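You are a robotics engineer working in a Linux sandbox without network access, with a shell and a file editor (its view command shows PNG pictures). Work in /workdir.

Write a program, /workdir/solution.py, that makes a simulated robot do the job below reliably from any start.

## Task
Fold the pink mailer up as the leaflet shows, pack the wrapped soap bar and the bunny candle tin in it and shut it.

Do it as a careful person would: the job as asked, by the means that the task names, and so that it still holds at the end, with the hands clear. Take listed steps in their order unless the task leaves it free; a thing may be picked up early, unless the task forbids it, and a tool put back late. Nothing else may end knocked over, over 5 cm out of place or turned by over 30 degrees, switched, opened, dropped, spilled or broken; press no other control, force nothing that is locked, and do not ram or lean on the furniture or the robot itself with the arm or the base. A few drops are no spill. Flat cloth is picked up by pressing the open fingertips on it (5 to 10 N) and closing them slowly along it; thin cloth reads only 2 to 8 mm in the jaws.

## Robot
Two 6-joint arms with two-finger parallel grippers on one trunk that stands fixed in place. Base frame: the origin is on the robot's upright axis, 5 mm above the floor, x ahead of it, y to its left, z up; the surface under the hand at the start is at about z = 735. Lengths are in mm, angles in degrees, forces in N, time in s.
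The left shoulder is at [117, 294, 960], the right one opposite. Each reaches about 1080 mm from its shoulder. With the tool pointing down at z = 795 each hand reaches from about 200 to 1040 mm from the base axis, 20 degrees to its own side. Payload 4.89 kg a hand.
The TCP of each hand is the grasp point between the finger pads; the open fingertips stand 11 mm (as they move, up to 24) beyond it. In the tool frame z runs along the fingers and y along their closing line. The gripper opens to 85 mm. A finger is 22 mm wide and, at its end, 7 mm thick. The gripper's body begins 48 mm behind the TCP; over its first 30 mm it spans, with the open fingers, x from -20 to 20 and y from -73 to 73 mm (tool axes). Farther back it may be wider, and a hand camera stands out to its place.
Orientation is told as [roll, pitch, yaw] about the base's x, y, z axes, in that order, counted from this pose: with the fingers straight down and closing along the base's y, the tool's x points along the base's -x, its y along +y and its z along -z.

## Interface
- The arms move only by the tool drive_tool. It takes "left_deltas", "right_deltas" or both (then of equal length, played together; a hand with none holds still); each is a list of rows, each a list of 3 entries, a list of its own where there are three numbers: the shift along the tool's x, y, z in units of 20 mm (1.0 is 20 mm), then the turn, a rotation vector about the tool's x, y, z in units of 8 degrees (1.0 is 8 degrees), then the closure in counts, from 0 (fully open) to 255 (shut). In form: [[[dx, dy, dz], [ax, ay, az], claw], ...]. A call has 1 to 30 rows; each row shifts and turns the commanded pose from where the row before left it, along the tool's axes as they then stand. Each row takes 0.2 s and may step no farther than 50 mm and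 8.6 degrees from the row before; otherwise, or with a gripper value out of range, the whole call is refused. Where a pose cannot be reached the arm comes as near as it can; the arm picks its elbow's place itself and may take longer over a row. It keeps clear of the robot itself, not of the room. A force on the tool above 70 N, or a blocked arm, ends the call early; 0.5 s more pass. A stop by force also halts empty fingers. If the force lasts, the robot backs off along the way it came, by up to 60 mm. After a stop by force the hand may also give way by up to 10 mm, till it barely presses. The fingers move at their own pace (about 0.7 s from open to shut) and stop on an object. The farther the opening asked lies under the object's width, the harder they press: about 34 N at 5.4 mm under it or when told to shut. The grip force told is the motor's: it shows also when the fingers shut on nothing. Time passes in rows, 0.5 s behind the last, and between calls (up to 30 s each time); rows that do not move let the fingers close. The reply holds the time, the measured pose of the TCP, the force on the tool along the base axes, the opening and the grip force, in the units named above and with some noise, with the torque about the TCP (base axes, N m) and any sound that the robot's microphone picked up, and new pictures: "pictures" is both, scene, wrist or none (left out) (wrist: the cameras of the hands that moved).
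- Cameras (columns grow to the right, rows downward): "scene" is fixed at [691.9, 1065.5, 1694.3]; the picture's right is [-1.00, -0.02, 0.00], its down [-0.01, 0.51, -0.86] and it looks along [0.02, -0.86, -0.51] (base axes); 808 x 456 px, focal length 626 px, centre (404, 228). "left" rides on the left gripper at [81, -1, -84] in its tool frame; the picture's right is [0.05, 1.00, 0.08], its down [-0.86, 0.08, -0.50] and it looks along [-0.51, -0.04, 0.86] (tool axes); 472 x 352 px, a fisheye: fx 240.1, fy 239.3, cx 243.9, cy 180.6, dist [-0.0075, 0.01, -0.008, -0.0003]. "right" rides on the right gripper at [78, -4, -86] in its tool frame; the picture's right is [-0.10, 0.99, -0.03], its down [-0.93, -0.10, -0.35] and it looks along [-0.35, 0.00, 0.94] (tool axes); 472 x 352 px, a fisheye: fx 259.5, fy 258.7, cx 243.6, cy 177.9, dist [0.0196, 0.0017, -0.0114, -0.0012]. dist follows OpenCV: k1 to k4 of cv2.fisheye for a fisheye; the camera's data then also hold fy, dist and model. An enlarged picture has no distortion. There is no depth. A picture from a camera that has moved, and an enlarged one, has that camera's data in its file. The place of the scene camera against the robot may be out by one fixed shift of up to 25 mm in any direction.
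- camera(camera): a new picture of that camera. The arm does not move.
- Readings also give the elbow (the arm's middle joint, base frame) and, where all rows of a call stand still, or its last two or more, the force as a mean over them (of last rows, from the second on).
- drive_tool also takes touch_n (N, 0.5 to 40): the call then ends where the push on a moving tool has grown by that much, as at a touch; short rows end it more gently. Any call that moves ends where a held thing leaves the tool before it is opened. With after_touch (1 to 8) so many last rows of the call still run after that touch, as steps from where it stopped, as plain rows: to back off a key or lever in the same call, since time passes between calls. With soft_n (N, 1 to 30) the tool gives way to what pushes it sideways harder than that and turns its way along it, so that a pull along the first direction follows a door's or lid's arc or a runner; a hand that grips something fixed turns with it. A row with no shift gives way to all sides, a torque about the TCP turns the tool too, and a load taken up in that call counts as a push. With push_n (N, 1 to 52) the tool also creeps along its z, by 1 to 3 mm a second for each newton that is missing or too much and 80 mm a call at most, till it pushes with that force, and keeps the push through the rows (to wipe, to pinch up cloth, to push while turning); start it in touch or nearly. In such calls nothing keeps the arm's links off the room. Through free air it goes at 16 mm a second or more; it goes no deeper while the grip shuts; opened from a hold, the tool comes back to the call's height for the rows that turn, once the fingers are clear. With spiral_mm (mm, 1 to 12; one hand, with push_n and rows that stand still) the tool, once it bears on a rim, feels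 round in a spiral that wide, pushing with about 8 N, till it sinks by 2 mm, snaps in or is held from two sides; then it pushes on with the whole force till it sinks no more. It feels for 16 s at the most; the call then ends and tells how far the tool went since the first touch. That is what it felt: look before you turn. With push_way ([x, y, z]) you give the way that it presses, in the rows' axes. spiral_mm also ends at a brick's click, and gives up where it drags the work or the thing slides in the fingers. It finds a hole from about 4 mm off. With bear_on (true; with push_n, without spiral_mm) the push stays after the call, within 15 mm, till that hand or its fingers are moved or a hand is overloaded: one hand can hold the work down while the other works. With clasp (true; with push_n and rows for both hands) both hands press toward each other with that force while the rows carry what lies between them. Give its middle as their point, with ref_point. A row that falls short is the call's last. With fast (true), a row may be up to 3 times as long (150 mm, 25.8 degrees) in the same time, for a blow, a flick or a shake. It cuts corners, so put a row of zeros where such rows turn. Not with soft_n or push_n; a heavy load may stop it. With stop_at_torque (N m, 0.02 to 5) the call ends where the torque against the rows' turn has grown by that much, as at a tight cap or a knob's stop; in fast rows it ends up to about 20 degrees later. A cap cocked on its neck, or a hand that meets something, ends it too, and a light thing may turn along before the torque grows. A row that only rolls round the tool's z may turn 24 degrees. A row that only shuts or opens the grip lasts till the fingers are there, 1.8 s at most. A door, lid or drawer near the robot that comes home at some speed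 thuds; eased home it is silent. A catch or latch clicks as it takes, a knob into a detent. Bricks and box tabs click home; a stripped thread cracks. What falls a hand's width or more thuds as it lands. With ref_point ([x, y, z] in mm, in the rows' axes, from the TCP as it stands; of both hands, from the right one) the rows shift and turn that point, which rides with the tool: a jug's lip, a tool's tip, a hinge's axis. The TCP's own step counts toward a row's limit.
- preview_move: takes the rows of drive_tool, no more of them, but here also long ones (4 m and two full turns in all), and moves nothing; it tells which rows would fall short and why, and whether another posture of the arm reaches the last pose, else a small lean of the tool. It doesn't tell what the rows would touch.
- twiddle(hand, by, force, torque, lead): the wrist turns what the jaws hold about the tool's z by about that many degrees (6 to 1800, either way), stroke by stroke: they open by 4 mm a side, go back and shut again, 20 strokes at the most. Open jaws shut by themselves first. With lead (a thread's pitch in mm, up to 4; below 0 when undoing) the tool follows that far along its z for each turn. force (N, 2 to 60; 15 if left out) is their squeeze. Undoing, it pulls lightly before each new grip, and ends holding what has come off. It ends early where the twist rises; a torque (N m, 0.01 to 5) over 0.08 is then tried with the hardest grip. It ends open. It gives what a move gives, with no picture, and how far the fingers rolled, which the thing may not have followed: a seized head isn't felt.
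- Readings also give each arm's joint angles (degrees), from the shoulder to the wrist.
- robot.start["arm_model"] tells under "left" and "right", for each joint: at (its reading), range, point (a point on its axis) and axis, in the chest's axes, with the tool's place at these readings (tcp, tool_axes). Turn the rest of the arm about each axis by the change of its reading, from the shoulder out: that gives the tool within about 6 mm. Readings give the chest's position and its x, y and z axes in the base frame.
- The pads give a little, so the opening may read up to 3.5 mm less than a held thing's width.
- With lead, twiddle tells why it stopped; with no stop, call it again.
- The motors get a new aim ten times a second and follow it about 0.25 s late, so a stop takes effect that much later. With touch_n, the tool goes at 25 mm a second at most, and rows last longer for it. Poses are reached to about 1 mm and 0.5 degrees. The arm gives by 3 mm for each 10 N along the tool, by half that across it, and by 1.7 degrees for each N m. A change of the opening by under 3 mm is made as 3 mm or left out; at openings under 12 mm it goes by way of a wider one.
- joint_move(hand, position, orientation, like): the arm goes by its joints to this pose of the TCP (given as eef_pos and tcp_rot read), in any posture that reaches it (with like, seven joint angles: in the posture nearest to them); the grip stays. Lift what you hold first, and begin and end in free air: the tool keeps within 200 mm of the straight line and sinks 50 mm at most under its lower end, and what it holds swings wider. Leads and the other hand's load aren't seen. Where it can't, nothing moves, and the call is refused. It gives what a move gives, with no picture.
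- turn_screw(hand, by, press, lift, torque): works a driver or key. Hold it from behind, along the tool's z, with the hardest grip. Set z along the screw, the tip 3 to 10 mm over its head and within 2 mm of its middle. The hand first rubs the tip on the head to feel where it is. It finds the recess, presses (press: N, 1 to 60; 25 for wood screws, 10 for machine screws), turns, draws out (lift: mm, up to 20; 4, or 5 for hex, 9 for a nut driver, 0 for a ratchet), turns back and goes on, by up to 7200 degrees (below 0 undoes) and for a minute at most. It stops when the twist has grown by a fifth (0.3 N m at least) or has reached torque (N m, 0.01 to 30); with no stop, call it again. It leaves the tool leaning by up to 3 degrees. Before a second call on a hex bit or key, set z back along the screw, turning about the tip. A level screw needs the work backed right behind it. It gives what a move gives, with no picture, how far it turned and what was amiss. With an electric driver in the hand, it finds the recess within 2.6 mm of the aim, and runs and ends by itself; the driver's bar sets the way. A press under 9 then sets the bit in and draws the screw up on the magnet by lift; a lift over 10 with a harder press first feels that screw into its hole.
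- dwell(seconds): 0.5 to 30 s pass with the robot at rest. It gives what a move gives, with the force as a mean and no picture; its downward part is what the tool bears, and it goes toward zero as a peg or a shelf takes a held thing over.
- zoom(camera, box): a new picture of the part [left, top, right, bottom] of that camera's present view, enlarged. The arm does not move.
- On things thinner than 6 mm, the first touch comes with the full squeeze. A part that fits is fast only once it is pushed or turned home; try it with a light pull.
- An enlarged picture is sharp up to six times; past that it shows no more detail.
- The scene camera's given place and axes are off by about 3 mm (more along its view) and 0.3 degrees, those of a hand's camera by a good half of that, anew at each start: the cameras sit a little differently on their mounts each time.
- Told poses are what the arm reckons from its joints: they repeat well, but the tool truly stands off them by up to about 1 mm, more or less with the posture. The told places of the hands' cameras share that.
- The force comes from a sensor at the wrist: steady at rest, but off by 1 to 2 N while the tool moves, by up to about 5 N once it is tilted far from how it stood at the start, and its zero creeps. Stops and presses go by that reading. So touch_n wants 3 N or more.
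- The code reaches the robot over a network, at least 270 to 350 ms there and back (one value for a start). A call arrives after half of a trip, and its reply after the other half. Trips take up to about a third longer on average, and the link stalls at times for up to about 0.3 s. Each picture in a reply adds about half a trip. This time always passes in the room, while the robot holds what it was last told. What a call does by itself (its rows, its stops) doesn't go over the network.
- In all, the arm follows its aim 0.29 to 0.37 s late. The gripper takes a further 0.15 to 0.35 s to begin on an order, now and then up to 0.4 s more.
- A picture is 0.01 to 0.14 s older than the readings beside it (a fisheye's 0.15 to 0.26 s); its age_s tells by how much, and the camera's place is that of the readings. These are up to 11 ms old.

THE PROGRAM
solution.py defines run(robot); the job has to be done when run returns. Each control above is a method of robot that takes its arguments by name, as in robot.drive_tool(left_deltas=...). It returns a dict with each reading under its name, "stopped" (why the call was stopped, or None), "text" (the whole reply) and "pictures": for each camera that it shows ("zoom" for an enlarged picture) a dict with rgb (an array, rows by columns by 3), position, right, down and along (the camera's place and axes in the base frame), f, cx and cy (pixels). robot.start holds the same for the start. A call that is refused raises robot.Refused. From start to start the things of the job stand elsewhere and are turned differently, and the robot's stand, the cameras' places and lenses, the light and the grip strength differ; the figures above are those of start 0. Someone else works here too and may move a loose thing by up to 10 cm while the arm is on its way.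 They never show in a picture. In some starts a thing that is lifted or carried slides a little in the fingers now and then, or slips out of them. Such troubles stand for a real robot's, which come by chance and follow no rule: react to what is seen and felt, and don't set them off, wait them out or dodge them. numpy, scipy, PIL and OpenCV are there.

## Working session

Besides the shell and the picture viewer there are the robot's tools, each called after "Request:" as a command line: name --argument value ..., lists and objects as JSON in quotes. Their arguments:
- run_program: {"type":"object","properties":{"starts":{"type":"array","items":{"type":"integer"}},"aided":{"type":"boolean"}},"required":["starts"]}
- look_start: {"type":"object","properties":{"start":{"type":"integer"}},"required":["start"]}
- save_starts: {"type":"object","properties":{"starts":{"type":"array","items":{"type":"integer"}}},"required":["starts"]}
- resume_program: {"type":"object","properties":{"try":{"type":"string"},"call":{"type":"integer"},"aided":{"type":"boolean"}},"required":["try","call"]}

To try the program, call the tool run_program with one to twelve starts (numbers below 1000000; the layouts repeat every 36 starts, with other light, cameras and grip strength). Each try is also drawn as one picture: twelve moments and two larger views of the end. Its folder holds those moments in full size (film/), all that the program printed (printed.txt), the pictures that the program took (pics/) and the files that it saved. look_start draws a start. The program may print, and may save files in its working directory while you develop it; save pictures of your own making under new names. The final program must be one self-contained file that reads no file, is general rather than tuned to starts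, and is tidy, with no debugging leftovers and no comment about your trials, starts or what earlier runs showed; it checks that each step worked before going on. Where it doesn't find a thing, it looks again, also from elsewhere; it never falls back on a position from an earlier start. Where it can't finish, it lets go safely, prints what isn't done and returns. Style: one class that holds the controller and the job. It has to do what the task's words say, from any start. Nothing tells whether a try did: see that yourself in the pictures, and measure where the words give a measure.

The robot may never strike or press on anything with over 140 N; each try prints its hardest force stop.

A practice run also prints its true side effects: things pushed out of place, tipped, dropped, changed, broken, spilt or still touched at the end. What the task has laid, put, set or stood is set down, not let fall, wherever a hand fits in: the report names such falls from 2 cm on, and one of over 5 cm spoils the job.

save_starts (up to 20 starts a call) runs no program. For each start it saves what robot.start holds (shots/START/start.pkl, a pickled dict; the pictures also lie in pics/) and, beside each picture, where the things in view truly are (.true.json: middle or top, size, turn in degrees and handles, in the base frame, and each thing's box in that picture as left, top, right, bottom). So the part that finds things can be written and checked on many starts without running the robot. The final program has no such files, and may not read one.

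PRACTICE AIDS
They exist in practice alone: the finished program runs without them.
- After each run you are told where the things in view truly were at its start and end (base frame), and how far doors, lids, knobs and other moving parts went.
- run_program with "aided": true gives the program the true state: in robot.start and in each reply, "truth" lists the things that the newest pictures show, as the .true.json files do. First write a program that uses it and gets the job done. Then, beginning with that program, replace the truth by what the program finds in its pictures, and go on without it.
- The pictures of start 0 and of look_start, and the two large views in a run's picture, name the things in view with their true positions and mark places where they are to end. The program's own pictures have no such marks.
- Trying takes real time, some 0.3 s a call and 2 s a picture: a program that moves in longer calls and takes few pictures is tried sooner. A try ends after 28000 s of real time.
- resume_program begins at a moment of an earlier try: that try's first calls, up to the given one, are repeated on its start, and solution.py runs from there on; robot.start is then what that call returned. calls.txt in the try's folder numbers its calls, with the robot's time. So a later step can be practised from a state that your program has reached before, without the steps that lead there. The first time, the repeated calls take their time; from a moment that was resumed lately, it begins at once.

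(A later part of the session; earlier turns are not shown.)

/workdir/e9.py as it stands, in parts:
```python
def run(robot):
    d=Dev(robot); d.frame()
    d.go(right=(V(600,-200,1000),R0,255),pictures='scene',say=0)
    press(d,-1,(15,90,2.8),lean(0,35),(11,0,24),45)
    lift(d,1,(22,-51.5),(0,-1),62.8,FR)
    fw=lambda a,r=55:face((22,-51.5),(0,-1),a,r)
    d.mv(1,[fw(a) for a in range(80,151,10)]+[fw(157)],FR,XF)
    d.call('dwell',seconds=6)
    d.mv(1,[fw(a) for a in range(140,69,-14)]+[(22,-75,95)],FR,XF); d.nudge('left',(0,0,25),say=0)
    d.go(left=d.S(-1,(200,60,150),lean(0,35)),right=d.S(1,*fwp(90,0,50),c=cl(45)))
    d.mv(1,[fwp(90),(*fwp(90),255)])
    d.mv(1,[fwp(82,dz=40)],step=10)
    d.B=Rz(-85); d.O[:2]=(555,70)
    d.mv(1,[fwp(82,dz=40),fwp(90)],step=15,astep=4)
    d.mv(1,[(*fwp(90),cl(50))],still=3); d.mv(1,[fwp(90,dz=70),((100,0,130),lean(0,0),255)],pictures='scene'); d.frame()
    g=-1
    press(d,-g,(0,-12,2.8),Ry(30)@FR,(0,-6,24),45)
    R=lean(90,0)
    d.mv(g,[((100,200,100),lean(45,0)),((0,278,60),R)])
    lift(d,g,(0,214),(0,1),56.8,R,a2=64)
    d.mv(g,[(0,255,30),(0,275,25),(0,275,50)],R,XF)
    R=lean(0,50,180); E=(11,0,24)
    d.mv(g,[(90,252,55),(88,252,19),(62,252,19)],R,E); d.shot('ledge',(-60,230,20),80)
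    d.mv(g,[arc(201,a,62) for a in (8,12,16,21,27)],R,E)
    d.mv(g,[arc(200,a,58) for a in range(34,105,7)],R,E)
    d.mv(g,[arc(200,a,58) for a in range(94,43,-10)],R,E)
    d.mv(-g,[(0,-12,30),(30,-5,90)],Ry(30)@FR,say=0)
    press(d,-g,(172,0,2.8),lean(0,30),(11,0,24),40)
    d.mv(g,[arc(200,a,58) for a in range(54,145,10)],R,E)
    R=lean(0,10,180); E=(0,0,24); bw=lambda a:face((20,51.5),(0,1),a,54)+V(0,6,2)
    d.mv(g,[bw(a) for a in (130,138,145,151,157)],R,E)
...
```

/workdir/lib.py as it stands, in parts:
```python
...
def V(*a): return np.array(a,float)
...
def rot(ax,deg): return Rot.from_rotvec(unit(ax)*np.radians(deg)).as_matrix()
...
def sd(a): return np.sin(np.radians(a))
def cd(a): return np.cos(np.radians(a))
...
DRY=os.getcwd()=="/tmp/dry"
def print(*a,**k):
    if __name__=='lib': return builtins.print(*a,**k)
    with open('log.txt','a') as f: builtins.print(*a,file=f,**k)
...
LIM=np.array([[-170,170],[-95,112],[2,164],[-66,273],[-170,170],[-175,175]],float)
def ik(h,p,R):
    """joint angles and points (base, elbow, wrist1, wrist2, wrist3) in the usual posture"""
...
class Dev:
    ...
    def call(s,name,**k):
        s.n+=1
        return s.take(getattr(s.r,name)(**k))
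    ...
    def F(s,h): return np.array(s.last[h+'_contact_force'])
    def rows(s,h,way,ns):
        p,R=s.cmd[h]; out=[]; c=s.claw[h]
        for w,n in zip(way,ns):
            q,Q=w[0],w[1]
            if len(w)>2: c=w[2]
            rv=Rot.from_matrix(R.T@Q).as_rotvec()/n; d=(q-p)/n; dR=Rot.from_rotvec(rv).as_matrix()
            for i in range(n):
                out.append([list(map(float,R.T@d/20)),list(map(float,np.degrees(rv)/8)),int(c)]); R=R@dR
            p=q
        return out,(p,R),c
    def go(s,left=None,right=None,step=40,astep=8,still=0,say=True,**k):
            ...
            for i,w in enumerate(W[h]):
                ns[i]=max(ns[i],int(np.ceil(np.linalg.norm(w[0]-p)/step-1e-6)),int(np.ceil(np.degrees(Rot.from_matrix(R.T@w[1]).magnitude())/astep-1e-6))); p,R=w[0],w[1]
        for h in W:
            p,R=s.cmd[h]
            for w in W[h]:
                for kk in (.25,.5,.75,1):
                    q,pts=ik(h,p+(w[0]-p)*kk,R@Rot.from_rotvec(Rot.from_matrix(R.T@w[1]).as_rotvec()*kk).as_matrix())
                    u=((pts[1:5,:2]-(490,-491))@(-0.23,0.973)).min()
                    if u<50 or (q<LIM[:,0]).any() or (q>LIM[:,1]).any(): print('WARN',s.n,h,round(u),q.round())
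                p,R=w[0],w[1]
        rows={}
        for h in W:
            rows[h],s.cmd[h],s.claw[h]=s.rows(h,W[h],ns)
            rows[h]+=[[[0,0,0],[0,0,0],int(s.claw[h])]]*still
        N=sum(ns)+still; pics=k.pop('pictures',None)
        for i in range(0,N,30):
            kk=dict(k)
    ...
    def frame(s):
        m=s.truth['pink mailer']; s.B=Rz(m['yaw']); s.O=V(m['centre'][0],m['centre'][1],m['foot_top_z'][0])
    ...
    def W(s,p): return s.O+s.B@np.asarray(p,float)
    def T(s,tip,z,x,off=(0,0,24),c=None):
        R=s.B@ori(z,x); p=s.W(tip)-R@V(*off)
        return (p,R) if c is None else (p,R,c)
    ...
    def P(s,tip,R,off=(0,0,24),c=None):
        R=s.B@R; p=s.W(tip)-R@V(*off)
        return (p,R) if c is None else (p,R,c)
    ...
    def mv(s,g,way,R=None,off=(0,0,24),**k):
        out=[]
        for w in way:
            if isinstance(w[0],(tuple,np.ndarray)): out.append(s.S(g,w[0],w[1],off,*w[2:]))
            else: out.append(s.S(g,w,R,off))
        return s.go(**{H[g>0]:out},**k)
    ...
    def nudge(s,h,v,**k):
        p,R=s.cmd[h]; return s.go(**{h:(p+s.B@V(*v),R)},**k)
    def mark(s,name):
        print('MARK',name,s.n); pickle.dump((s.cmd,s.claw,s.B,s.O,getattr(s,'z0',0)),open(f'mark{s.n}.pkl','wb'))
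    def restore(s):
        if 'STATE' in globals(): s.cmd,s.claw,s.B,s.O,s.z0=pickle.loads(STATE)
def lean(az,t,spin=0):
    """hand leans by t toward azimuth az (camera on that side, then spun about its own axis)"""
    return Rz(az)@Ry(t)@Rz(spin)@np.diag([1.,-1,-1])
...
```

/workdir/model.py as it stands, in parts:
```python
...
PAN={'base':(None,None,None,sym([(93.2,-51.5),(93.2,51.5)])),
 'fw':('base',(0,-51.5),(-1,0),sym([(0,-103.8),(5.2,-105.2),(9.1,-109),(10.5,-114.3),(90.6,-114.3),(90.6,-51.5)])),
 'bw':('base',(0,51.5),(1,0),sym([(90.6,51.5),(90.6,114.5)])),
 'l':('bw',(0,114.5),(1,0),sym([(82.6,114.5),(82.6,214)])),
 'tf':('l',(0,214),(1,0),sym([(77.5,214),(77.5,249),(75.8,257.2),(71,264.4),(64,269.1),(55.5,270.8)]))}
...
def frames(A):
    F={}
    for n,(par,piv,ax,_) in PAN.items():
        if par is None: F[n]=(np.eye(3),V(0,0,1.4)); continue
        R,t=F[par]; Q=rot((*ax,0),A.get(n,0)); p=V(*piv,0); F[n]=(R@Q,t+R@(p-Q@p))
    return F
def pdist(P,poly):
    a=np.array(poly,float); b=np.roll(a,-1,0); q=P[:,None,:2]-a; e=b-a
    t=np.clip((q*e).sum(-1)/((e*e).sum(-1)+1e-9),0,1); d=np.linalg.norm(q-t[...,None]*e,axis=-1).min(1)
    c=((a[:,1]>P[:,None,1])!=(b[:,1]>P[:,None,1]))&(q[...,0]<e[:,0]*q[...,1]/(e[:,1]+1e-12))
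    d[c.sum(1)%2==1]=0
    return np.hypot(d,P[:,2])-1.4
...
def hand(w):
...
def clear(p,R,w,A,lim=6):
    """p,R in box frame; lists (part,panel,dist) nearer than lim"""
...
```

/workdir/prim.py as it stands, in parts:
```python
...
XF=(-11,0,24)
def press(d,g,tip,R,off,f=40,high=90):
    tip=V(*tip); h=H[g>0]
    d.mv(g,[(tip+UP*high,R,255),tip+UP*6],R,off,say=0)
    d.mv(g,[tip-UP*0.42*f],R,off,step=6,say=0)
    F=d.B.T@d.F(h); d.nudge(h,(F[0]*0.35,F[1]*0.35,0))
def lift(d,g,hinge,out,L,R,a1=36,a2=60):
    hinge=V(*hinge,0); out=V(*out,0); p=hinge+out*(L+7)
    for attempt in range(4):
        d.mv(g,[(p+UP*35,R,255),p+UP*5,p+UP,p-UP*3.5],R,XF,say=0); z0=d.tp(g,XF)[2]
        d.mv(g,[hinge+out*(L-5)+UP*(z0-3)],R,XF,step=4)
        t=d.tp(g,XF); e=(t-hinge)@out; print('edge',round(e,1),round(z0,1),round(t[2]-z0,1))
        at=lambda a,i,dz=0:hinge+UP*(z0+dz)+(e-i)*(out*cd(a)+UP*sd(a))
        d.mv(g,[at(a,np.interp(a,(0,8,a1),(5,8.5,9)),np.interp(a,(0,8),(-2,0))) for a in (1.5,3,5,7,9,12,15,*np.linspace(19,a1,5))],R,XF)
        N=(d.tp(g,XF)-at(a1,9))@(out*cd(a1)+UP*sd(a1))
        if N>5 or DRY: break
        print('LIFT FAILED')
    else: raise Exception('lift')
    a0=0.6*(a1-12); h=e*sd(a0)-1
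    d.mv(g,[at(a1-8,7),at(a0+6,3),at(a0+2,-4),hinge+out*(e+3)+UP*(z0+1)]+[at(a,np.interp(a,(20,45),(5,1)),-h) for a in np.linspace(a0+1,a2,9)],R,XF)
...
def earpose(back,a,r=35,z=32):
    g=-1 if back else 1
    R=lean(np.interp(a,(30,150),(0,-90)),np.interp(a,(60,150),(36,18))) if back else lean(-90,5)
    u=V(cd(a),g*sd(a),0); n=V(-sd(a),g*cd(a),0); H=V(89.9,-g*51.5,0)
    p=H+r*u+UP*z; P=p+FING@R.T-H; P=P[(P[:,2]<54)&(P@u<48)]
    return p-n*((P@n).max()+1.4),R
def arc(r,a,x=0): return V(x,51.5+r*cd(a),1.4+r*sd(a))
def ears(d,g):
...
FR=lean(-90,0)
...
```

View /workdir/runs/021_start4/film.png

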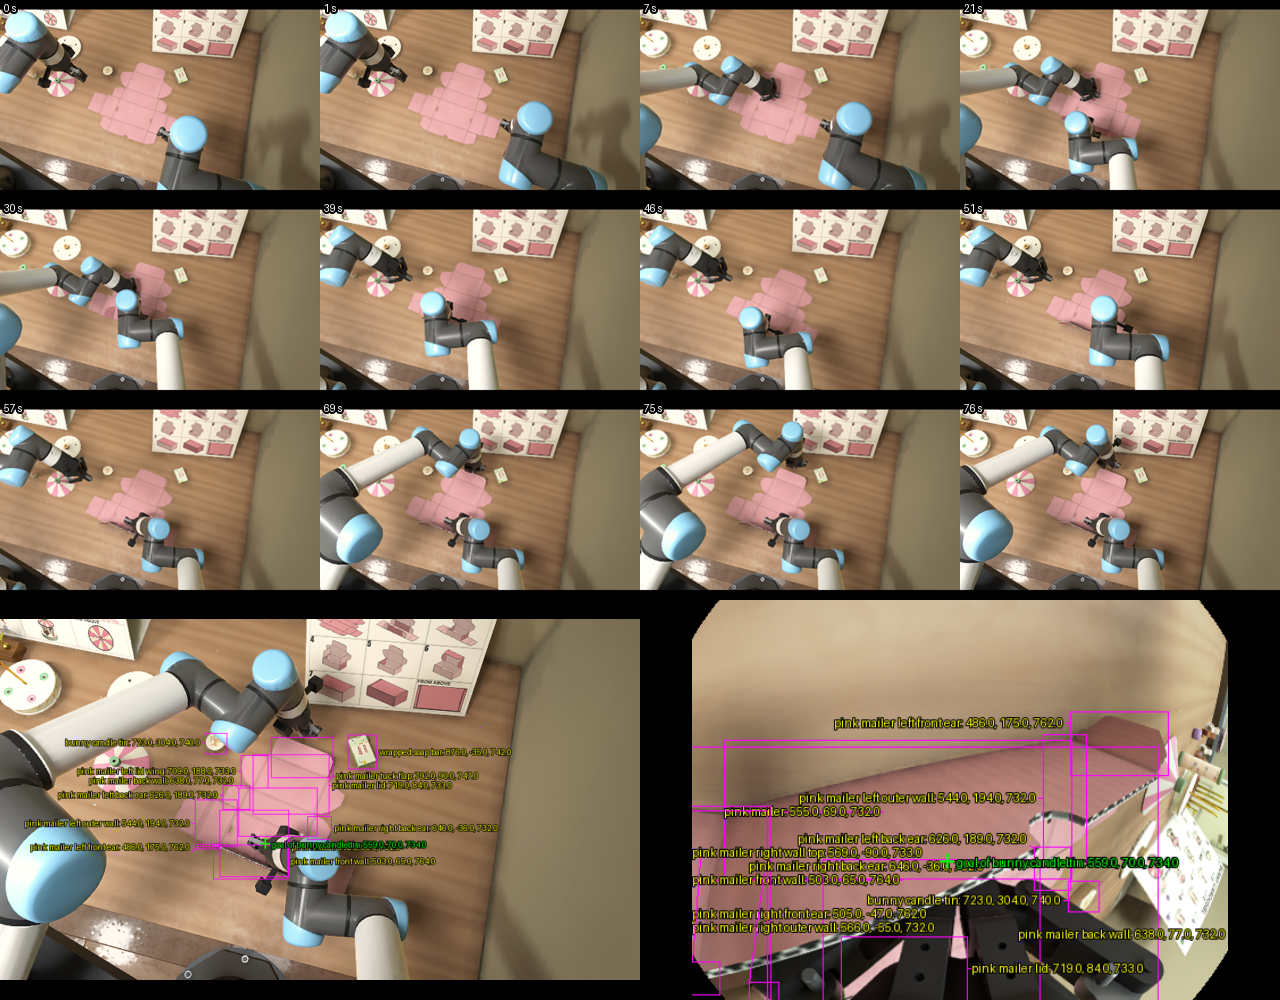

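```bash
cd /workdir && python3 - <<'E'
s=open('lib.py').read()
s=s.replace("""            p,R=s.cmd[h]
            for w in W[h]:
                for kk""","""            p,R=s.cmd[h]; q0=ik(h,p,R)[0]
            for w in W[h]:
                for kk""")
s=s.replace("(q>LIM[:,1]).any(): print('WARN',s.n,h,round(u),q.round())","(q>LIM[:,1]).any() or abs(q-q0).max()>170: print('WARN',s.n,h,round(u),q.round())\n                    q0=q")
open('lib.py','w').write(s)
s=open('prim.py').read()
s=s.replace("def lift(d,g,hinge,out,L,R,a1=36,a2=60):","def lift(d,g,hinge,out,L,R,a1=36,a2=60,XF=XF):")
open('prim.py','w').write(s)
s=open('e9.py').read()
s=s.replace("""    R=lean(90,0)
    d.mv(g,[((100,200,100),lean(45,0)),((0,278,60),R)])
    lift(d,g,(0,214),(0,1),56.8,R,a2=64)
    d.mv(g,[(0,255,30),(0,275,25),(0,275,50)],R,XF)
""","""    d.mark('placed')
    R=FR
    d.mv(g,[((100,200,100),lean(-45,0)),((0,278,60),R)])
    lift(d,g,(0,214),(0,1),56.8,R,a2=64,XF=(11,0,24))
    d.mv(g,[(0,255,30),(0,275,25),(0,275,50)],R,(11,0,24))
""")
open('e9.py','w').write(s)
E
./mk e9.py
```

```text
WARN 40 left 703 [   0.   29.   88.  106.   89. -175.]
dry ok 169.14999999999995
```

Request:
run_program --starts '[4]' --aided true

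```text
start 4: the program crashed; ended at 116 s after 41 calls; force stops 0; side effects: gift mailer right inner is still touched; picture: runs/022_start4/film.png
truly, at the start (base frame, mm): pink mailer middle [591.0, 77.0, 732.0], turned -81.0 degrees; wrapped soap bar middle [876.0, -35.0, 742.0], turned -132.0 degrees; pink mailer inside top [595.0, 78.0, 734.0], turned -81.0 degrees; bunny candle tin middle [723.0, 304.0, 740.0], turned 104.0 degrees; pink mailer left inner wall middle [560.0, 268.0, 732.0], turned to -0.0 degrees (shut 90.0, open 0.0); pink mailer left wall top middle [565.0, 235.0, 732.0], turned to -0.0 degrees (shut 90.0, open 0.0); pink mailer left outer wall middle [571.0, 200.0, 732.0], turned to -0.0 degrees (shut 90.0, open 0.0); pink mailer right inner wall middle [622.0, -114.0, 732.0], turned to -0.0 degrees (shut 90.0, open 0.0); pink mailer right wall top middle [616.0, -81.0, 732.0], turned to -0.0 degrees (shut 90.0, open 0.0); pink mailer right front ear middle [528.0, -47.0, 732.0], turned to -0.0 degrees (shut 90.0, open 0.0); pink mailer left back ear middle [653.0, 201.0, 732.0], turned to 0.0 degrees (shut 90.0, open 0.0); pink mailer right outer wall middle [611.0, -46.0, 732.0], turned to -0.0 degrees (shut 90.0, open 0.0); pink mailer left front ear middle [492.0, 175.0, 732.0], turned to -0.0 degrees (shut 90.0, open 0.0); pink mailer left lid wing middle [736.0, 207.0, 732.0], turned to 0.0 degrees (shut 90.0, open 0.0); striped carousel roof middle [556.0, 483.0, 753.0], turned -97.0 degrees; pink mailer right back ear middle [689.0, -21.0, 732.0], turned to 0.0 degrees (shut 90.0, open 0.0)
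truly, at the end (base frame, mm): pink mailer middle [554.0, 66.0, 732.0], turned -87.0 degrees; wrapped soap bar middle [876.0, -35.0, 742.0], turned -132.0 degrees; pink mailer inside top [558.0, 66.0, 734.0], turned -87.0 degrees; bunny candle tin middle [723.0, 304.0, 740.0], turned 104.0 degrees; pink mailer right wall top middle [562.0, -94.0, 732.0], turned to -0.6 degrees (shut 90.0, open 0.0); pink mailer right inner wall middle [564.0, -127.0, 732.0], turned to 0.6 degrees (shut 90.0, open 0.0); pink mailer right outer wall middle [560.0, -59.0, 732.0], turned to -0.0 degrees (shut 90.0, open 0.0); pink mailer right front ear middle [500.0, -48.0, 762.0], turned to -20.1 degrees (shut 90.0, open 0.0); pink mailer right back ear middle [641.0, -42.0, 733.0], turned to 0.1 degrees (shut 90.0, open 0.0); pink mailer right lid wing middle [723.0, -30.0, 733.0], turned to 0.0 degrees (shut 90.0, open 0.0); pink mailer front wall middle [502.0, 63.0, 764.0], turned to 88.9 degrees (shut 90.0, open 0.0); pink mailer back wall middle [637.0, 71.0, 733.0], turned to 0.7 degrees (shut 90.0, open 0.0); pink mailer left back ear middle [629.0, 183.0, 733.0], turned to 0.2 degrees (shut 90.0, open 0.0); pink mailer left lid wing middle [712.0, 180.0, 733.0], turned to 0.2 degrees (shut 90.0, open 0.0); pink mailer left inner wall middle [543.0, 260.0, 733.0], turned to 0.0 degrees (shut 90.0, open 0.0); pink mailer left wall top middle [545.0, 226.0, 732.0], turned to 0.0 degrees (shut 90.0, open 0.0)
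truly, parts that move: pink mailer left inner wall turns from 90 (shut) to 0 (open) degrees: -0 at the start, -0 to -0 on the way, 0 at the end; pink mailer left wall top turns from 90 (shut) to 0 (open) degrees: -0 at the start, -0 to -0 on the way, 0 at the end; pink mailer left outer wall turns from 90 (shut) to 0 (open) degrees: -0 at the start, -0 to 0.7 on the way, 0.1 at the end; pink mailer right inner wall turns from 90 (shut) to 0 (open) degrees: -0 at the start, -0 to 0.6 on the way, 0.6 at the end; pink mailer right wall top turns from 90 (shut) to 0 (open) degrees: -0 at the start, -0.6 to -0 on the way, -0.6 at the end; pink mailer right front ear turns from 90 (shut) to 0 (open) degrees: -0 at the start, -41.7 to -0 on the way, -20.1 at the end; pink mailer left back ear turns from 90 (shut) to 0 (open) degrees: 0 at the start, 0 to 0.2 on the way, 0.2 at the end; pink mailer right outer wall turns from 90 (shut) to 0 (open) degrees: -0 at the start, -0 to 0.8 on the way, -0 at the end
Traceback (most recent call last):
  File "solution.py", line 244, in run
    d.mv(g,[bw(140),arc(190,135,40),arc(195,100,50),arc(200,72,60),((200,130,150),lean(90,10)),((200,130,150),lean(20,25))],R,E,pictures='scene')
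    ~~~~^^^^^^^^^^^^^^^^^^^^^^^^^^^^^^^^^^^^^^^^^^^^^^^^^^^^^^^^^^^^^^^^^^^^^^^^^^^^^^^^^^^^^^^^^^^^^^^^^^^^^^^^^^^^^^^^^^^^^^^^^^^^^^^^^^^^^^^^^
  File "solution.py", line 143, in mv
    return s.go(**{H[g>0]:out},**k)
           ~~~~^^^^^^^^^^^^^^^^^^^^
  File "solution.py", line 99, in go
    if 'held thing' not in r['stopped'] and 'touch_n' not in k: raise Exception(r['stopped'])
                                                                ^^^^^^^^^^^^^^^^^^^^^^^^^^^^^
Exception: SHORT
```

```bash
cd /workdir && ./L | tail -n +15
```

```text
#21 t59 r err [-1.9  4.4 15.7] F [-0.9  0.5 33.1] op 0.0   fw=89.0 lfe=-20.1 rfe=-20.1 @[0. 0. 1.] y-85 t0
MARK placed 21
#22 t63 l err [-0.6 -0.5  0.5] F [-0.4 -0.6 -0.2] op 0.0   fw=89.0 lfe=-20.1 rfe=-20.1 @[0. 0. 1.] y-85 t0
#24 t67 l err [-0.4  4.8  3.3] F [ 1.3 11.9  3.7] op 0.0   fw=89.0 lfe=-20.1 rfe=-20.1 @[0. 0. 1.] y-85 t0
edge 57.0 0.1 0.2
#25 t70 l err [-0.8  5.1  4.2] F [ 1.4 13.8  5.5] op 0.0   fw=89.0 lfe=-20.1 rfe=-20.1 tf=36.2 @[ 0.7 -3.1  1. ] y-85 t0
#26 t74 l err [-0.5  1.7  2.2] F [-0.5  5.   1.6] op 0.0   fw=89.0 lfe=-20.1 l=2.0 rfe=-20.1 tf=59.3 @[ 0.7 -3.1  1. ] y-85 t0
#27 t75 l err [ 0.1 -0.5  0.5] F [ 0.2 -0.5  0.1] op 0.0   fw=89.0 lfe=-20.1 rfe=-20.1 tf=27.4 @[ 0.7 -3.1  1. ] y-85 t0
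#28 t79 l err [-5.5  1.6  1.7] F [-10.4   3.5  -2.2] op 0.0   fw=88.9 lfe=-20.1 rfe=-20.1 tf=27.6 @[ 2.7 -3.3  1. ] y-86 t0
ledge   fw=88.9 lfe=-20.1 rfe=-20.1 tf=27.6 @[ 2.7 -3.3  1. ] y-86 t0
#31 t83 l err [-0.7 -0.2  0.1] F [ 0.7  0.7 -2.3] op 0.0   fw=88.9 lfe=-20.1 rfe=-20.1 tf=27.2 @[ 2.8 -2.3  1. ] y-87 t0
#32 t86 l err [-1.3 -0.4 -0.5] F [ 0.9  0.4 -1.8] op 0.0   fw=88.9 lfe=-20.1 rfe=-20.1 @[ 2.8 -2.3  1. ] y-87 t0
#33 t88 l err [-1.3  0.5  0.1] F [ 0.8 -0.3 -2.5] op 0.0   fw=88.9 lfe=-20.1 rfe=-20.1 tf=27.2 @[ 2.8 -2.3  1. ] y-87 t0
#37 t97 r err [-0.5  4.3 15.6] F [ 1.1 -1.6 35. ] op 0.0   fw=88.9 rfe=-20.1 tf=27.2 @[ 2.8 -2.3  1. ] y-87 t0
#38 t100 l err [-1.3 -0.  -0.6] F [ 0.5  0.4 -2.2] op 0.0   fw=88.9 lfe=-20.1 rfe=-20.1 @[ 2.8 -2.3  1. ] y-87 t0
#39 t103 l err [-1.3  0.2 -0. ] F [ 0.1 -0.3  0.4] op 0.0   fw=88.9 lfe=-20.1 rfe=-20.1 @[ 2.8 -2.3  1. ] y-87 t0
WARN 40 left 702 [   0.   29.   87.  106.   89. -175.]
#41 t116 l err [22.8 -1.6  6.7] F [ 0.8  0.2 -0.2] op 0.0 SHORT left hand out of reach, approached as far as the arm can: row 22 (row 22: joint 6 at its end (1 is at the shoulder); short by 3.0 mm and 3.0 degrees) fw=88.9 rfe=-20.1 @[ 2.8 -2.3  1. ] y-87 t0
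           ~~~~^^^^^^^^^^^^^^^^^^^^
  File "solution.py", line 99, in go
    if 'held thing' not in r['stopped'] and 'touch_n' not in k: raise Exception(r['stopped'])
                                                                ^^^^^^^^^^^^^^^^^^^^^^^^^^^^^
Exception: SHORT
```

View /workdir/runs/022_start4/ledge.png

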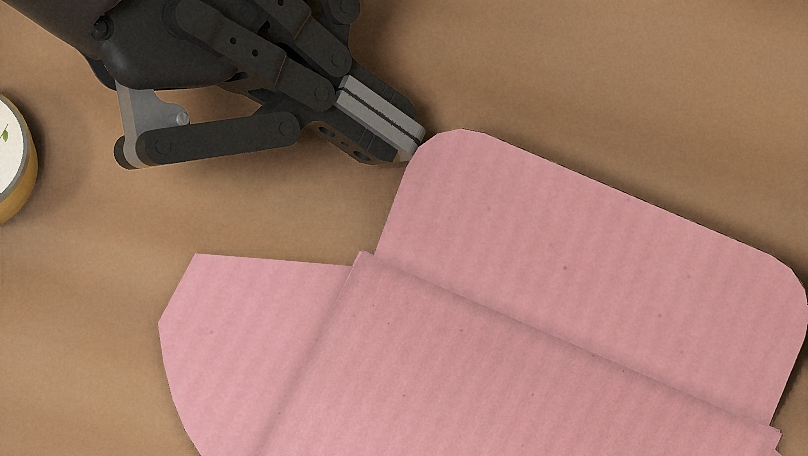

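```bash
cd /workdir && python3 - <<'E'
s=open('prim.py').read()
s=s.replace("d.nudge(h,(F[0]*0.35,F[1]*0.35,0))","d.nudge(h,(F[0]*0.35,F[1]*0.35,0 if DRY else -0.45*(f-F[2])))")
open('prim.py','w').write(s)
s=open('e9.py').read()
a=s.index("    R=FR\n")
b=s[a:]
b=b.replace("a2=64","a2=76").replace("[(0,255,30),(0,275,25),(0,275,50)]","[(0,245,36),(0,275,30),(0,275,50)]")
b=b.replace("d.mv(g,[(90,252,55),(88,252,19),(62,252,19)],R,E)","d.call('camera',camera='scene'); d.frame(); d.mv(g,[(92,252,55),(90,252,18.5),(70,252,18.5),(62,252,19)],R,E)")
b=b.replace("((200,130,150),lean(90,10)),((200,130,150),lean(20,25))","((200,130,150),lean(-90,0)),((200,130,150),lean(0,25))")
open('e10.py','w').write("def run(robot):\n    d=Dev(robot); d.restore(); g=-1\n    d.nudge('right',(0,0,-7))\n"+b)
E
./mk e10.py runs/022_start4/mark21.pkl
```

```text
dry ok 158.19999999999996
```

Request:
resume_program --try "022_start4" --call 21 --aided true

```text
start 4: the program crashed; ended at 215 s after 66 calls; force stops 0; side effects: gift mailer is still touched; picture: runs/023_start4/film.png
truly, at the start (base frame, mm): pink mailer middle [591.0, 77.0, 732.0], turned -81.0 degrees; wrapped soap bar middle [876.0, -35.0, 742.0], turned -132.0 degrees; pink mailer inside top [595.0, 78.0, 734.0], turned -81.0 degrees; bunny candle tin middle [723.0, 304.0, 740.0], turned 104.0 degrees; pink mailer left inner wall middle [560.0, 268.0, 732.0], turned to -0.0 degrees (shut 90.0, open 0.0); pink mailer left wall top middle [565.0, 235.0, 732.0], turned to -0.0 degrees (shut 90.0, open 0.0); pink mailer left outer wall middle [571.0, 200.0, 732.0], turned to -0.0 degrees (shut 90.0, open 0.0); pink mailer right inner wall middle [622.0, -114.0, 732.0], turned to -0.0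 degrees (shut 90.0, open 0.0); pink mailer right wall top middle [616.0, -81.0, 732.0], turned to -0.0 degrees (shut 90.0, open 0.0); pink mailer right front ear middle [528.0, -47.0, 732.0], turned to -0.0 degrees (shut 90.0, open 0.0); pink mailer left back ear middle [653.0, 201.0, 732.0], turned to 0.0 degrees (shut 90.0, open 0.0); pink mailer right outer wall middle [611.0, -46.0, 732.0], turned to -0.0 degrees (shut 90.0, open 0.0); pink mailer left front ear middle [492.0, 175.0, 732.0], turned to -0.0 degrees (shut 90.0, open 0.0); pink mailer left lid wing middle [736.0, 207.0, 732.0], turned to 0.0 degrees (shut 90.0, open 0.0); striped carousel roof middle [556.0, 483.0, 753.0], turned -97.0 degrees; pink mailer right back ear middle [689.0, -21.0, 732.0], turned to 0.0 degrees (shut 90.0, open 0.0)
truly, at the end (base frame, mm): pink mailer middle [593.0, 75.0, 732.0], turned -82.0 degrees; wrapped soap bar middle [876.0, -35.0, 742.0], turned -132.0 degrees; pink mailer inside top [597.0, 76.0, 734.0], turned -82.0 degrees; bunny candle tin middle [723.0, 304.0, 740.0], turned 104.0 degrees; pink mailer front wall middle [538.0, 67.0, 763.0], turned to 83.0 degrees (shut 90.0, open 0.0); pink mailer left front ear middle [523.0, 179.0, 762.0], turned to 1.0 degrees (shut 90.0, open 0.0); pink mailer right inner wall middle [621.0, -117.0, 734.0], turned to 1.3 degrees (shut 90.0, open 0.0); pink mailer left back ear middle [616.0, 171.0, 767.0], turned to 85.9 degrees (shut 90.0, open 0.0); pink mailer back wall middle [651.0, 84.0, 763.0], turned to 76.1 degrees (shut 90.0, open 0.0); pink mailer right front ear middle [556.0, -44.0, 762.0], turned to 4.6 degrees (shut 90.0, open 0.0); pink mailer right wall top middle [616.0, -83.0, 732.0], turned to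 1.2 degrees (shut 90.0, open 0.0); pink mailer left outer wall middle [575.0, 199.0, 732.0], turned to -0.0 degrees (shut 90.0, open 0.0); pink mailer right outer wall middle [611.0, -49.0, 732.0], turned to 0.1 degrees (shut 90.0, open 0.0); pink mailer left wall top middle [570.0, 233.0, 732.0], turned to 1.2 degrees (shut 90.0, open 0.0); pink mailer lid middle [668.0, 86.0, 843.0], turned to 3.7 degrees (shut 90.0, open 0.0); pink mailer right back ear middle [643.0, -13.0, 767.0], turned to 79.4 degrees (shut 90.0, open 0.0)
truly, parts that move: pink mailer left inner wall turns from 90 (shut) to 0 (open) degrees: -0 at the start, -0 to 3.4 on the way, 1.2 at the end; pink mailer left wall top turns from 90 (shut) to 0 (open) degrees: -0 at the start, -0 to 10.6 on the way, 1.2 at the end; pink mailer left outer wall turns from 90 (shut) to 0 (open) degrees: -0 at the start, -18.7 to 3.1 on the way, -0 at the end; pink mailer right inner wall turns from 90 (shut) to 0 (open) degrees: -0 at the start, -0 to 3.1 on the way, 1.3 at the end; pink mailer right wall top turns from 90 (shut) to 0 (open) degrees: -0 at the start, -0.6 to 4.1 on the way, 1.2 at the end; pink mailer right front ear turns from 90 (shut) to 0 (open) degrees: -0 at the start, -41.7 to 26.9 on the way, 4.6 at the end; pink mailer left back ear turns from 90 (shut) to 0 (open) degrees: 0 at the start, -34.7 to 162.9 on the way, 85.9 at the end; pink mailer right outer wall turns from 90 (shut) to 0 (open) degrees: -0 at the start, -7.7 to 4.8 on the way, 0.1 at the end
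Traceback (most recent call last):
  File "solution.py", line 239, in run
    raise_side(d,-g); d.shot('side',(0,0,60),150)
    ~~~~~~~~~~^^^^^^
  File "solution.py", line 201, in raise_side
    lift(d,g,(161,-21),(1,0),63,R,a1=42,a2=66)
    ~~~~^^^^^^^^^^^^^^^^^^^^^^^^^^^^^^^^^^^^^^
  File "solution.py", line 174, in lift
    else: raise Exception('lift')
          ^^^^^^^^^^^^^^^^^^^^^^^
Exception: lift
```

```bash
cd /workdir && ./L
```

```text
#1 t61 r err [-1.9  4.4 22.8] F [-1.  -2.8 49.1] op 0.0   fw=89.0 lfe=-20.1 rfe=-20.1 @[0. 0. 1.] y-85 t0
#2 t65 l err [-1.4  0.6  0.4] F [-0.1 -0.6  0.1] op 0.0   fw=89.0 lfe=-20.1 rfe=-20.1 @[0. 0. 1.] y-85 t0
#4 t69 l err [-0.8  5.   3. ] F [ 0.3 11.5  2.7] op 0.0   fw=89.0 lfe=-20.1 rfe=-20.1 @[0. 0. 1.] y-85 t0
edge 57.2 0.1 -0.2
#5 t72 l err [-1.   6.4  4.9] F [ 1.  13.9  6.1] op 0.0   fw=89.0 lfe=-20.1 rfe=-20.1 tf=37.5 @[-0.1 -1.   1. ] y-85 t0
#6 t76 l err [-0.9  1.6  1.3] F [-0.5  3.5  1.6] op 0.0   fw=89.0 lfe=-20.1 rfe=-20.1 tf=74.9 @[-0.1 -1.   1. ] y-85 t0
#7 t77 l err [-0.6  0.4  0.3] F [-0.2 -0.7 -0.1] op 0.0   fw=89.0 lfe=-20.1 rfe=-20.1 tf=35.9 @[-0.1 -1.   1. ] y-85 t0
#9 t82 l err [-1.3  0.6 -0.3] F [-0.2  1.5 -2.4] op 0.0   fw=89.0 lfe=-20.1 rfe=-20.1 tf=36.1 @[0. 0. 1.] y-85 t0
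ledge   fw=89.0 lfe=-20.1 rfe=-20.1 tf=36.1 @[0. 0. 1.] y-85 t0
#12 t85 l err [-1.3  0.4 -0.5] F [ 1.2  1.4 -3.8] op 0.0   bw=14.7 fw=89.0 lfe=-20.1 l=11.4 rfe=-20.1 tf=43.2 @[0.1 1.  1. ] y-85 t0
#13 t88 l err [-2.   4.3  3.1] F [ 2.  16.1  4.6] op 0.0   bw=92.6 fw=89.0 lfe=-20.1 l=9.8 rfe=-20.1 tf=38.9 @[0.1 1.  1. ] y-85 t0
#14 t90 l err [-1.4 -0.2 -0.1] F [ 1.   0.  -2.5] op 0.0   bw=41.4 fw=89.0 lfe=-20.1 rfe=-20.1 tf=36.3 @[0.1 1.  1. ] y-85 t0
#18 t99 r err [-0.8  4.5 15.4] F [ 0.9 -3.4 37.7] op 0.0   bw=41.2 fw=89.0 rfe=-20.1 tf=36.2 @[0.1 1.  1. ] y-85 t0
#19 t102 l err [-1.5  0.1 -0.6] F [ 0.7  1.  -1.3] op 0.0   fw=89.0 lfe=-20.1 l=10.0 rfe=-20.1 tf=37.5 @[0.1 1.  1. ] y-85 t0
#20 t105 l err [-1.6  5.   7.9] F [-2.   6.8 17.8] op 0.0   bw=146.7 fw=88.6 lbe=-21.4 lfe=-20.1 l=2.4 rbe=-21.4 rfe=-20.1 @[0.3 4.  1. ] y-86 t0
#23 t122 l err [ 0.2 -0.  -0.6] F [ 0.6 -0.5 -0.8] op 0.0   bw=89.1 fw=88.0 lbe=-16.2 l=4.6 rbe=-16.2 rfe=-20.1 @[0.3 4.  1. ] y-86 t0
MARK walls 23
#24 t125 l err [-0.2  0.2 -0.4] F [ 0.6 -0.1 -1.8] op 0.0   bw=89.1 lbe=-16.2 rbe=-16.2 rfe=-20.1 @[0.3 4.  1. ] y-86 t0
#25 t128 l err [-12.9   3.3   6.8] F [-37.5   7.4  17.3] op 0.0   lbe=51.5 lfe=-20.1 liw=3.4 low=-18.7 lwt=10.6 rbe=-16.2 rfe=-20.1 row=4.8 @[ 2.7 -3.3  9. ] y-83 t5
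#26 t131 l err [-1.1  0.  -0.2] F [-1.9 -1.3  0.7] op 0.0   bw=74.8 fw=88.0 lbe=154.4 lfe=-20.1 low=-2.3 l=3.7 rbe=-16.2 rfe=-20.1 @[ 3.6 -4.3  2. ] y-83 t1
#27 t132 l err [-1.1  0.1 -0.8] F [-1.5 -0.7  0.6] op 0.0   bw=72.1 fw=88.0 lbe=162.9 lfe=-20.1 low=-2.3 l=3.7 rbe=-16.2 rfe=-20.1 @[ 3.6 -4.3  2. ] y-83 t1
#28 t134 l err [-1.1 -0.6 -0.3] F [-1.2  0.6  0.9] op 0.0   bw=72.0 fw=88.0 lbe=86.4 lfe=-20.1 low=-2.7 l=3.7 rbe=-16.2 rfe=-20.1 @[ 3.6 -4.3  3. ] y-83 t1
#29 t136 l err [-3.4  0.6 20.7] F [-14.2 -11.1  58.1] op 0.0   fw=82.6 lbe=86.1 lfe=-7.1 low=3.1 rbe=-16.2 rfe=-20.1 riw=3.1 row=-7.4 rwt=2.4 @[ 3.6 -4.3  4. ] y-83 t2
#30 t138 l err [-4.  -3.2 -0. ] F [-10.5 -11.3   8.5] op 0.0   fw=129.9 lbe=86.1 lfe=10.5 low=-7.0 lwt=5.1 rbe=-15.1 rfe=-20.1 row=1.8 @[ 3.  10.8  4. ] y-88 t2
#31 t140 l err [-1.2 -0.4 -0.5] F [-0.8 -1.   0.9] op 0.0   bw=73.5 fw=120.3 lbe=86.0 rbe=-15.1 rfe=-20.1 @[ 3.5 16.8  1. ] y-90 t0
#32 t142 l err [-1.1 -0.3 -0.8] F [-0.6 -1.3  1.4] op 0.0   bw=73.5 fw=109.9 lbe=86.0 rbe=-15.1 rfe=-20.1 @[ 3.5 16.8  1. ] y-90 t0
#33 t144 l err [-1.2  0.1 -0.8] F [ 0.5 -0.1 -0.1] op 0.0   fw=89.6 lbe=86.0 rbe=-15.1 rfe=-20.1 @[ 3.5 16.8  1. ] y-90 t0
#37 t152 l err [-2.3  3.8 13. ] F [-1.1  0.9 36.5] op 0.0   lbe=86.0 rbe=-15.1 rfe=-20.1 @[ 3.5 16.8  1. ] y-90 t0
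#39 t155 r err [-0.5  0.5  1.8] F [ 2.8 -1.   1.1] op 0.0   bw=77.8 lbe=86.0 l=3.7 rbe=-15.1 @[ 3.5 16.8  1. ] y-90 t0
#40 t158 r err [0.2 0.4 2.2] F [ 4.   0.3 -1. ] op 0.0   bw=92.7 lbe=86.0 rbe=94.6 rfe=-20.1 @[ 3.5 16.8  1. ] y-90 t0
#41 t162 r err [-0.6  1.3  0.8] F [ 0.7 -0.5 -0.6] op 0.0   bw=79.3 fw=89.1 lbe=86.0 l=3.7 rbe=141.0 rfe=-20.1 @[ 3.5 16.8  1. ] y-90 t0
#42 t163 r err [-0.4  1.1  1.5] F [ 1.2 -0.7 -1.2] op 0.0   bw=75.4 fw=89.1 lbe=86.0 l=3.7 rbe=145.9 rfe=-20.1 @[ 3.5 16.8  1. ] y-90 t0
#43 t164 r err [0.2 0.8 0.5] F [ 0.7  0.1 -1.2] op 0.0   bw=74.8 fw=89.1 lbe=86.0 l=3.7 rbe=79.5 rfe=-20.1 @[ 3.5 16.8  1. ] y-90 t0
#44 t166 r err [0.  0.7 1. ] F [ 0.6 -0.6  0.4] op 0.0   fw=89.1 lbe=86.0 rbe=79.4 rfe=-20.1 @[ 3.5 16.8  1. ] y-90 t0
#45 t169 r err [2.7 0.3 1. ] F [10.2 -5.2  3.4] op 0.0   fw=108.2 lbe=86.0 low=1.6 lwt=1.6 rbe=79.4 rfe=26.9 riw=1.7 row=-7.7 rwt=4.1 @[ 0.5 29.1  5. ] y-85 t2
#46 t171 r err [0.1 1.3 0.4] F [0.8 0.1 0. ] op 0.0   bw=76.1 fw=90.7 lbe=86.0 lwt=1.6 rbe=79.4 rfe=4.6 @[-2.7 38.4  1. ] y-82 t0
#47 t172 r err [0.4 1.7 0.8] F [ 1.1  0.3 -0.1] op 0.0   bw=76.1 fw=89.2 lbe=86.0 lwt=1.6 rbe=79.4 rfe=4.6 @[-2.7 38.4  1. ] y-82 t0
#48 t174 r err [-0.2  1.4  0.8] F [ 0.9 -0.2 -0.5] op 0.0   fw=89.4 lbe=86.0 lwt=1.6 rbe=79.4 rfe=4.6 @[-2.7 38.4  1. ] y-82 t0
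#49 t177 r err [-0.4  1.5  0.8] F [-0.1 -0.6  0.3] op 0.0   bw=76.1 fw=89.2 lbe=86.0 lwt=1.6 rfe=4.6 @[-2.7 38.4  1. ] y-82 t0
#50 t179 l err [-0.7 -0.  -1.3] F [ 0.8  0.1 -1.7] op 0.0   fw=89.2 lbe=86.0 l=3.7 rfe=4.6 @[-2.7 38.4  1. ] y-82 t0
ears   fw=89.2 lbe=86.0 l=3.7 rfe=4.6 @[-2.7 38.4  1. ] y-82 t0
#54 t187 l err [ 0.6  2.7 18.3] F [ 0.  -0.7 43.1] op 0.0   bw=76.1 fw=83.1 lbe=86.0 l=3.7 rbe=79.4 rfe=4.6 @[-2.7 38.4  1. ] y-82 t0
MARK ears 54
#56 t190 r err [1.4 1.8 3.1] F [ 5.  -0.3  7. ] op 0.0   bw=76.1 fw=83.0 lbe=86.0 l=3.7 rbe=79.4 rfe=4.6 @[-2.7 38.4  1. ] y-82 t0
edge 59.4 -0.5 0.1
#57 t194 r err [-0.3  1.5  0.8] F [ 1.  -0.7 -0.2] op 0.0   bw=76.1 fw=83.0 lbe=86.0 l=3.7 rbe=79.4 rfe=4.6 @[-2.7 38.4  1. ] y-82 t0
LIFT FAILED
#59 t198 r err [0.6 1.4 2.8] F [ 4.2 -1.   4.9] op 0.0   bw=76.1 fw=83.0 lbe=85.9 l=3.7 rbe=79.4 rfe=4.6 @[-2.7 38.4  1. ] y-82 t0
edge 58.6 -0.2 -0.2
#60 t201 r err [-0.5  1.5  1. ] F [ 0.8 -0.6 -0.1] op 0.0   bw=76.1 fw=83.0 lbe=85.9 l=3.7 rbe=79.4 rfe=4.6 @[-2.7 38.4  1. ] y-82 t0
LIFT FAILED
#62 t205 r err [0.5 1.3 3. ] F [ 3.1 -0.9  4.6] op 0.0   bw=76.1 fw=83.0 lbe=85.9 l=3.7 rbe=79.4 rfe=4.6 @[-2.7 38.4  1. ] y-82 t0
edge 58.5 -0.3 -0.0
#63 t208 r err [0.1 1.3 1.1] F [ 0.6 -0.7 -0.2] op 0.0   bw=76.1 fw=83.0 lbe=85.9 l=3.7 rbe=79.4 rfe=4.6 @[-2.7 38.4  1. ] y-82 t0
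LIFT FAILED
#65 t211 r err [0.8 1.6 3.1] F [ 5.2 -1.   7.2] op 0.0   bw=76.1 fw=83.0 lbe=85.9 l=3.7 rbe=79.4 rfe=4.6 @[-2.7 38.4  1. ] y-82 t0
edge 58.8 -0.5 0.1
#66 t215 r err [-0.2  1.1  0.8] F [ 0.6 -0.3 -0.1] op 0.0   bw=76.1 fw=83.0 lbe=85.9 l=3.7 rbe=79.4 rfe=4.6 @[-2.7 38.4  1. ] y-82 t0
LIFT FAILED
    ~~~~^^^^^^^^^^^^^^^^^^^^^^^^^^^^^^^^^^^^^^
  File "solution.py", line 174, in lift
    else: raise Exception('lift')
          ^^^^^^^^^^^^^^^^^^^^^^^
Exception: lift
```

```bash
cd /workdir && ls last/film && cat > t1.py <<'E'
from model import *
exec(open('prim.py').read())
for a in (-28,-15,0,15,30,45,60,75,90):
    p,R=earpose(1,a); A=dict(fw=88,bw=89,l=4.6,tf=36,rfe=-20,rbe=max(a,-16))
    print(a,p,clear(p-R@V(0,0,24)-V(0,4,0),R,0,A))
p,R=earpose(1,90); A['rbe']=51; print(clear(p+V(12.9,3.3+3.3,6.8-16)-R@V(0,0,24),R,0,A))
for a in (-28,-15,0,15,30,45,60,75,90):
    p,R=earpose(0,a); A=dict(fw=88,bw=89,l=4.6,tf=36,rbe=86,rfe=max(a,-20))
    print(a,p,clear(p-R@V(0,0,24),R,0,A))
E
python3 t1.py
```

```text
00_0s.png
01_17s.png
02_39s.png
03_58s.png
04_77s.png
05_88s.png
06_102s.png
07_122s.png
08_143s.png
09_162s.png
10_189s.png
11_215s.png
-28 [105.6  96.5  32. ] fol/rbe:5.0
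-15 [118.2  81.2  32. ] pad/rbe:5.0 fol/rbe:-1.4
0 [124.9  70.4  32. ] fol/rbe:-0.9
15 [128.1  59.   32. ] pad/rbe:2.9 fol/rbe:-1.4
30 [127.4  46.4  32. ] pad/rbe:-1.0 fol/rbe:-1.1
45 [123.9  36.   32. ] pad/rbe:-1.1 fol/rbe:-1.1
60 [118.2  27.4  32. ] pad/rbe:-1.2 fol/rbe:-1.1
75 [111.   20.9  32. ] pad/rbe:-1.0 fol/rbe:-1.2
90 [102.3  16.5  32. ] pad/rbe:-0.2 fol/rbe:0.0
pad/rbe:-1.4 fol/rbe:1.2
-28 [113.3 -82.   32. ] pad/rfe:5.8 fol/rfe:5.9
-15 [120.2 -73.6  32. ] pad/rfe:-1.1 fol/rfe:0.4
0 [124.9 -63.9  32. ] pad/rfe:-1.1 fol/rfe:1.2
15 [127.2 -55.5  32. ] pad/rfe:-1.1 fol/rfe:-1.4
30 [128.4 -48.2  32. ] pad/rfe:1.4 fol/rfe:-1.3
45 [128.  -40.1  32. ] pad/rfe:4.5 fol/rfe:-1.1
60 [124.9 -31.3  32. ] fol/rfe:-1.2
75 [118.4 -22.9  32. ] fol/rfe:-0.8
90 [108.8 -16.5  32. ] fol/rfe:-0.8
```

```bash
cd /workdir && python3 - <<'E'
s=open('prim.py').read()
a=s.index("FING=");b=s.index("def arc(")
s=s[:a]+'''TIP=np.array([(sx*x,sy*y,z) for sx in(-1,1) for sy in(-1,1) for x,y,z in [(11,6.3,24),(7.5,12,18)]],float)
def tilt(tx,ty,az): return rot((-ty,tx,1e-9),np.hypot(tx,ty))@lean(az,0)
EARS={1:[(-30,38,18,35),(0,40,12,35),(30,38,0,25),(60,28,-10,0),(90,16,-16,-30),(120,8,-18,-50),(150,4,-20,-70),(175,2,-22,-85)],
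      0:[(-30,-5,-24,-110),(0,4,-22,-110),(30,16,-22,-120),(60,26,-14,-135),(90,20,-5,-150),(120,10,0,-145),(150,4,4,-120),(175,2,6,-100)]}
def earpose(back,a,r=37):
    g=-1 if back else 1; T=np.array(EARS[back],float)
    R=tilt(*[np.interp(a,T[:,0],T[:,k]) for k in (1,2,3)])
    u=V(cd(a),g*sd(a),0); n=V(-sd(a),g*cd(a),0); P=(TIP-V(0,0,24))@R.T
    s=P@n; w=np.exp((s-s.max())/2.5); c=w@P/w.sum()
    return V(89.9,-g*51.5,7-P[:,2].min())+u*(r-c@u)-n*(s.max()+1.4),R
'''+s[b:]
open('prim.py','w').write(s)
E
cat > t1.py <<'E'
from model import *
exec(open('prim.py').read())
for back in (1,0):
  for a in (-30,-15,0,15,30,45,60,75,90,105,120,135,150,160):
    p,R=earpose(back,a); A=dict(fw=88,bw=89,l=4.6,tf=36,rfe=-20,rbe=86); k='rbe' if back else 'rfe'; A[k]=a
    Q,t=frames(A)[k]; P=np.vstack([hand(0)['pad'],hand(0)['fol']])@R.T+p-R@V(0,0,24); D=pdist((P-t)@Q,PAN[k][3])
    print(a,p,'hi gap %.1f'%D[P[:,2]>32].min(),clear(p-R@V(0,0,24),R,0,A,10))
E
python3 t1.py | sed 's/[a-z]*\/\(base\|row\|table\):[0-9.]* *//g'
```

```text
-30 [112.8  81.4  15. ] hi gap 3.2 pad/rbe:3.2 fol/rbe:-1.3
-15 [119.8  74.7  15.1] hi gap 2.1 pad/rbe:3.5 fol/rbe:-1.3
0 [124.   65.6  15.3] hi gap 3.5 pad/rbe:1.6 fol/rbe:-1.3
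15 [126.   55.7  15. ] hi gap 4.2 pad/rbe:0.2 fol/rbe:-0.7 
30 [125.5  46.3  14.8] hi gap 4.6 pad/rbe:-0.2 fol/rbe:0.6 
45 [123.2  37.   13.9] hi gap 5.0 pad/rbe:-0.2 fol/rbe:1.1 
60 [118.4  28.8  13.2] hi gap 5.8 pad/rbe:-0.1 fol/rbe:1.5
75 [111.8  21.9  12.3] hi gap 5.0 pad/rbe:-0.0 fol/rbe:1.6
90 [103.5  17.1  11.7] hi gap 4.2 pad/rbe:0.0 fol/rbe:1.6
105 [94.1 14.9 11.3] hi gap 5.1 pad/rbe:0.1 fol/rbe:2.3 link/fw:5.3 link/rfe:7.4
120 [84.4 15.1 11.1] hi gap 6.0 pad/rbe:0.1 fol/rbe:2.9 link/fw:8.0
135 [74.8 17.8 11.1] hi gap 6.1 pad/rbe:0.2 fol/rbe:3.7 box/l:9.6
150 [65.9 22.9 11.1] hi gap 6.7 pad/rbe:0.2 fol/rbe:4.5 box/l:5.6 box/tf:10.0 box/rlw:9.3
160 [60.5 27.7 11.1] hi gap 7.1 pad/rbe:0.2 fol/rbe:5.0 box/l:2.8 box/tf:8.4 box/rlw:8.5
-30 [114.  -79.8  11.9] hi gap 6.4 pad/rfe:-0.4 fol/rfe:3.9
-15 [122.6 -72.6  11.9] hi gap 6.0 pad/rfe:-0.5 fol/rfe:4.5
0 [128.  -64.5  11.8] hi gap 4.5 pad/rfe:-0.5 fol/rfe:2.9
15 [128.4 -54.5  11.9] hi gap 1.8 pad/rfe:-0.5 fol/rfe:0.9 link/rfe:9.2
30 [124.8 -44.3  11.7] hi gap 0.4 pad/rfe:-0.4 fol/rfe:-0.6 link/rfe:9.9
45 [121.5 -34.2  10.2] hi gap 0.5 pad/rfe:1.5 fol/rfe:-0.4 link/rfe:8.0
60 [118.7 -22.   11.5] hi gap 1.1 pad/rfe:0.8 fol/rfe:-0.3 
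75 [111.7 -16.8  11.6] hi gap 1.2 pad/rfe:-0.1 fol/rfe:0.2 
90 [103.2 -15.1  11.3] hi gap 3.4 pad/rfe:0.0 fol/rfe:2.3 fol/rbe:7.2 
105 [ 93.7 -13.8  10.3] hi gap 3.9 pad/rfe:0.1 pad/rbe:7.7 fol/rfe:3.3 fol/rbe:-1.0 link/rbe:8.6 link/rlw:7.7
120 [ 82.8 -13.7   9.2] hi gap 3.7 pad/rfe:0.2 pad/rbe:5.5 fol/fw:8.5 fol/rfe:4.2 fol/rbe:6.2 link/l:5.0 link/rfe:8.1 link/rbe:8.1 link/rlw:9.1 body/tf:9.9
135 [ 72.9 -16.7   8.6] hi gap 3.4 pad/rfe:0.2 fol/fw:6.6 fol/rfe:4.3 link/fw:7.5 link/rfe:6.8 body/tf:-0.9 box/rlw:3.9
150 [ 64.  -22.3   8.2] hi gap 3.2 pad/rfe:0.2 fol/fw:6.3 fol/rfe:3.8 link/fw:6.0 link/rfe:5.5 body/tf:-1.4 box/l:1.1 box/rlw:0.5
160 [ 59.  -26.9   8.2] hi gap 3.3 pad/rfe:0.3 fol/fw:5.4 fol/rfe:3.3 link/fw:5.6 link/rfe:4.9 body/tf:-1.4 box/l:2.3 box/rlw:6.9
```

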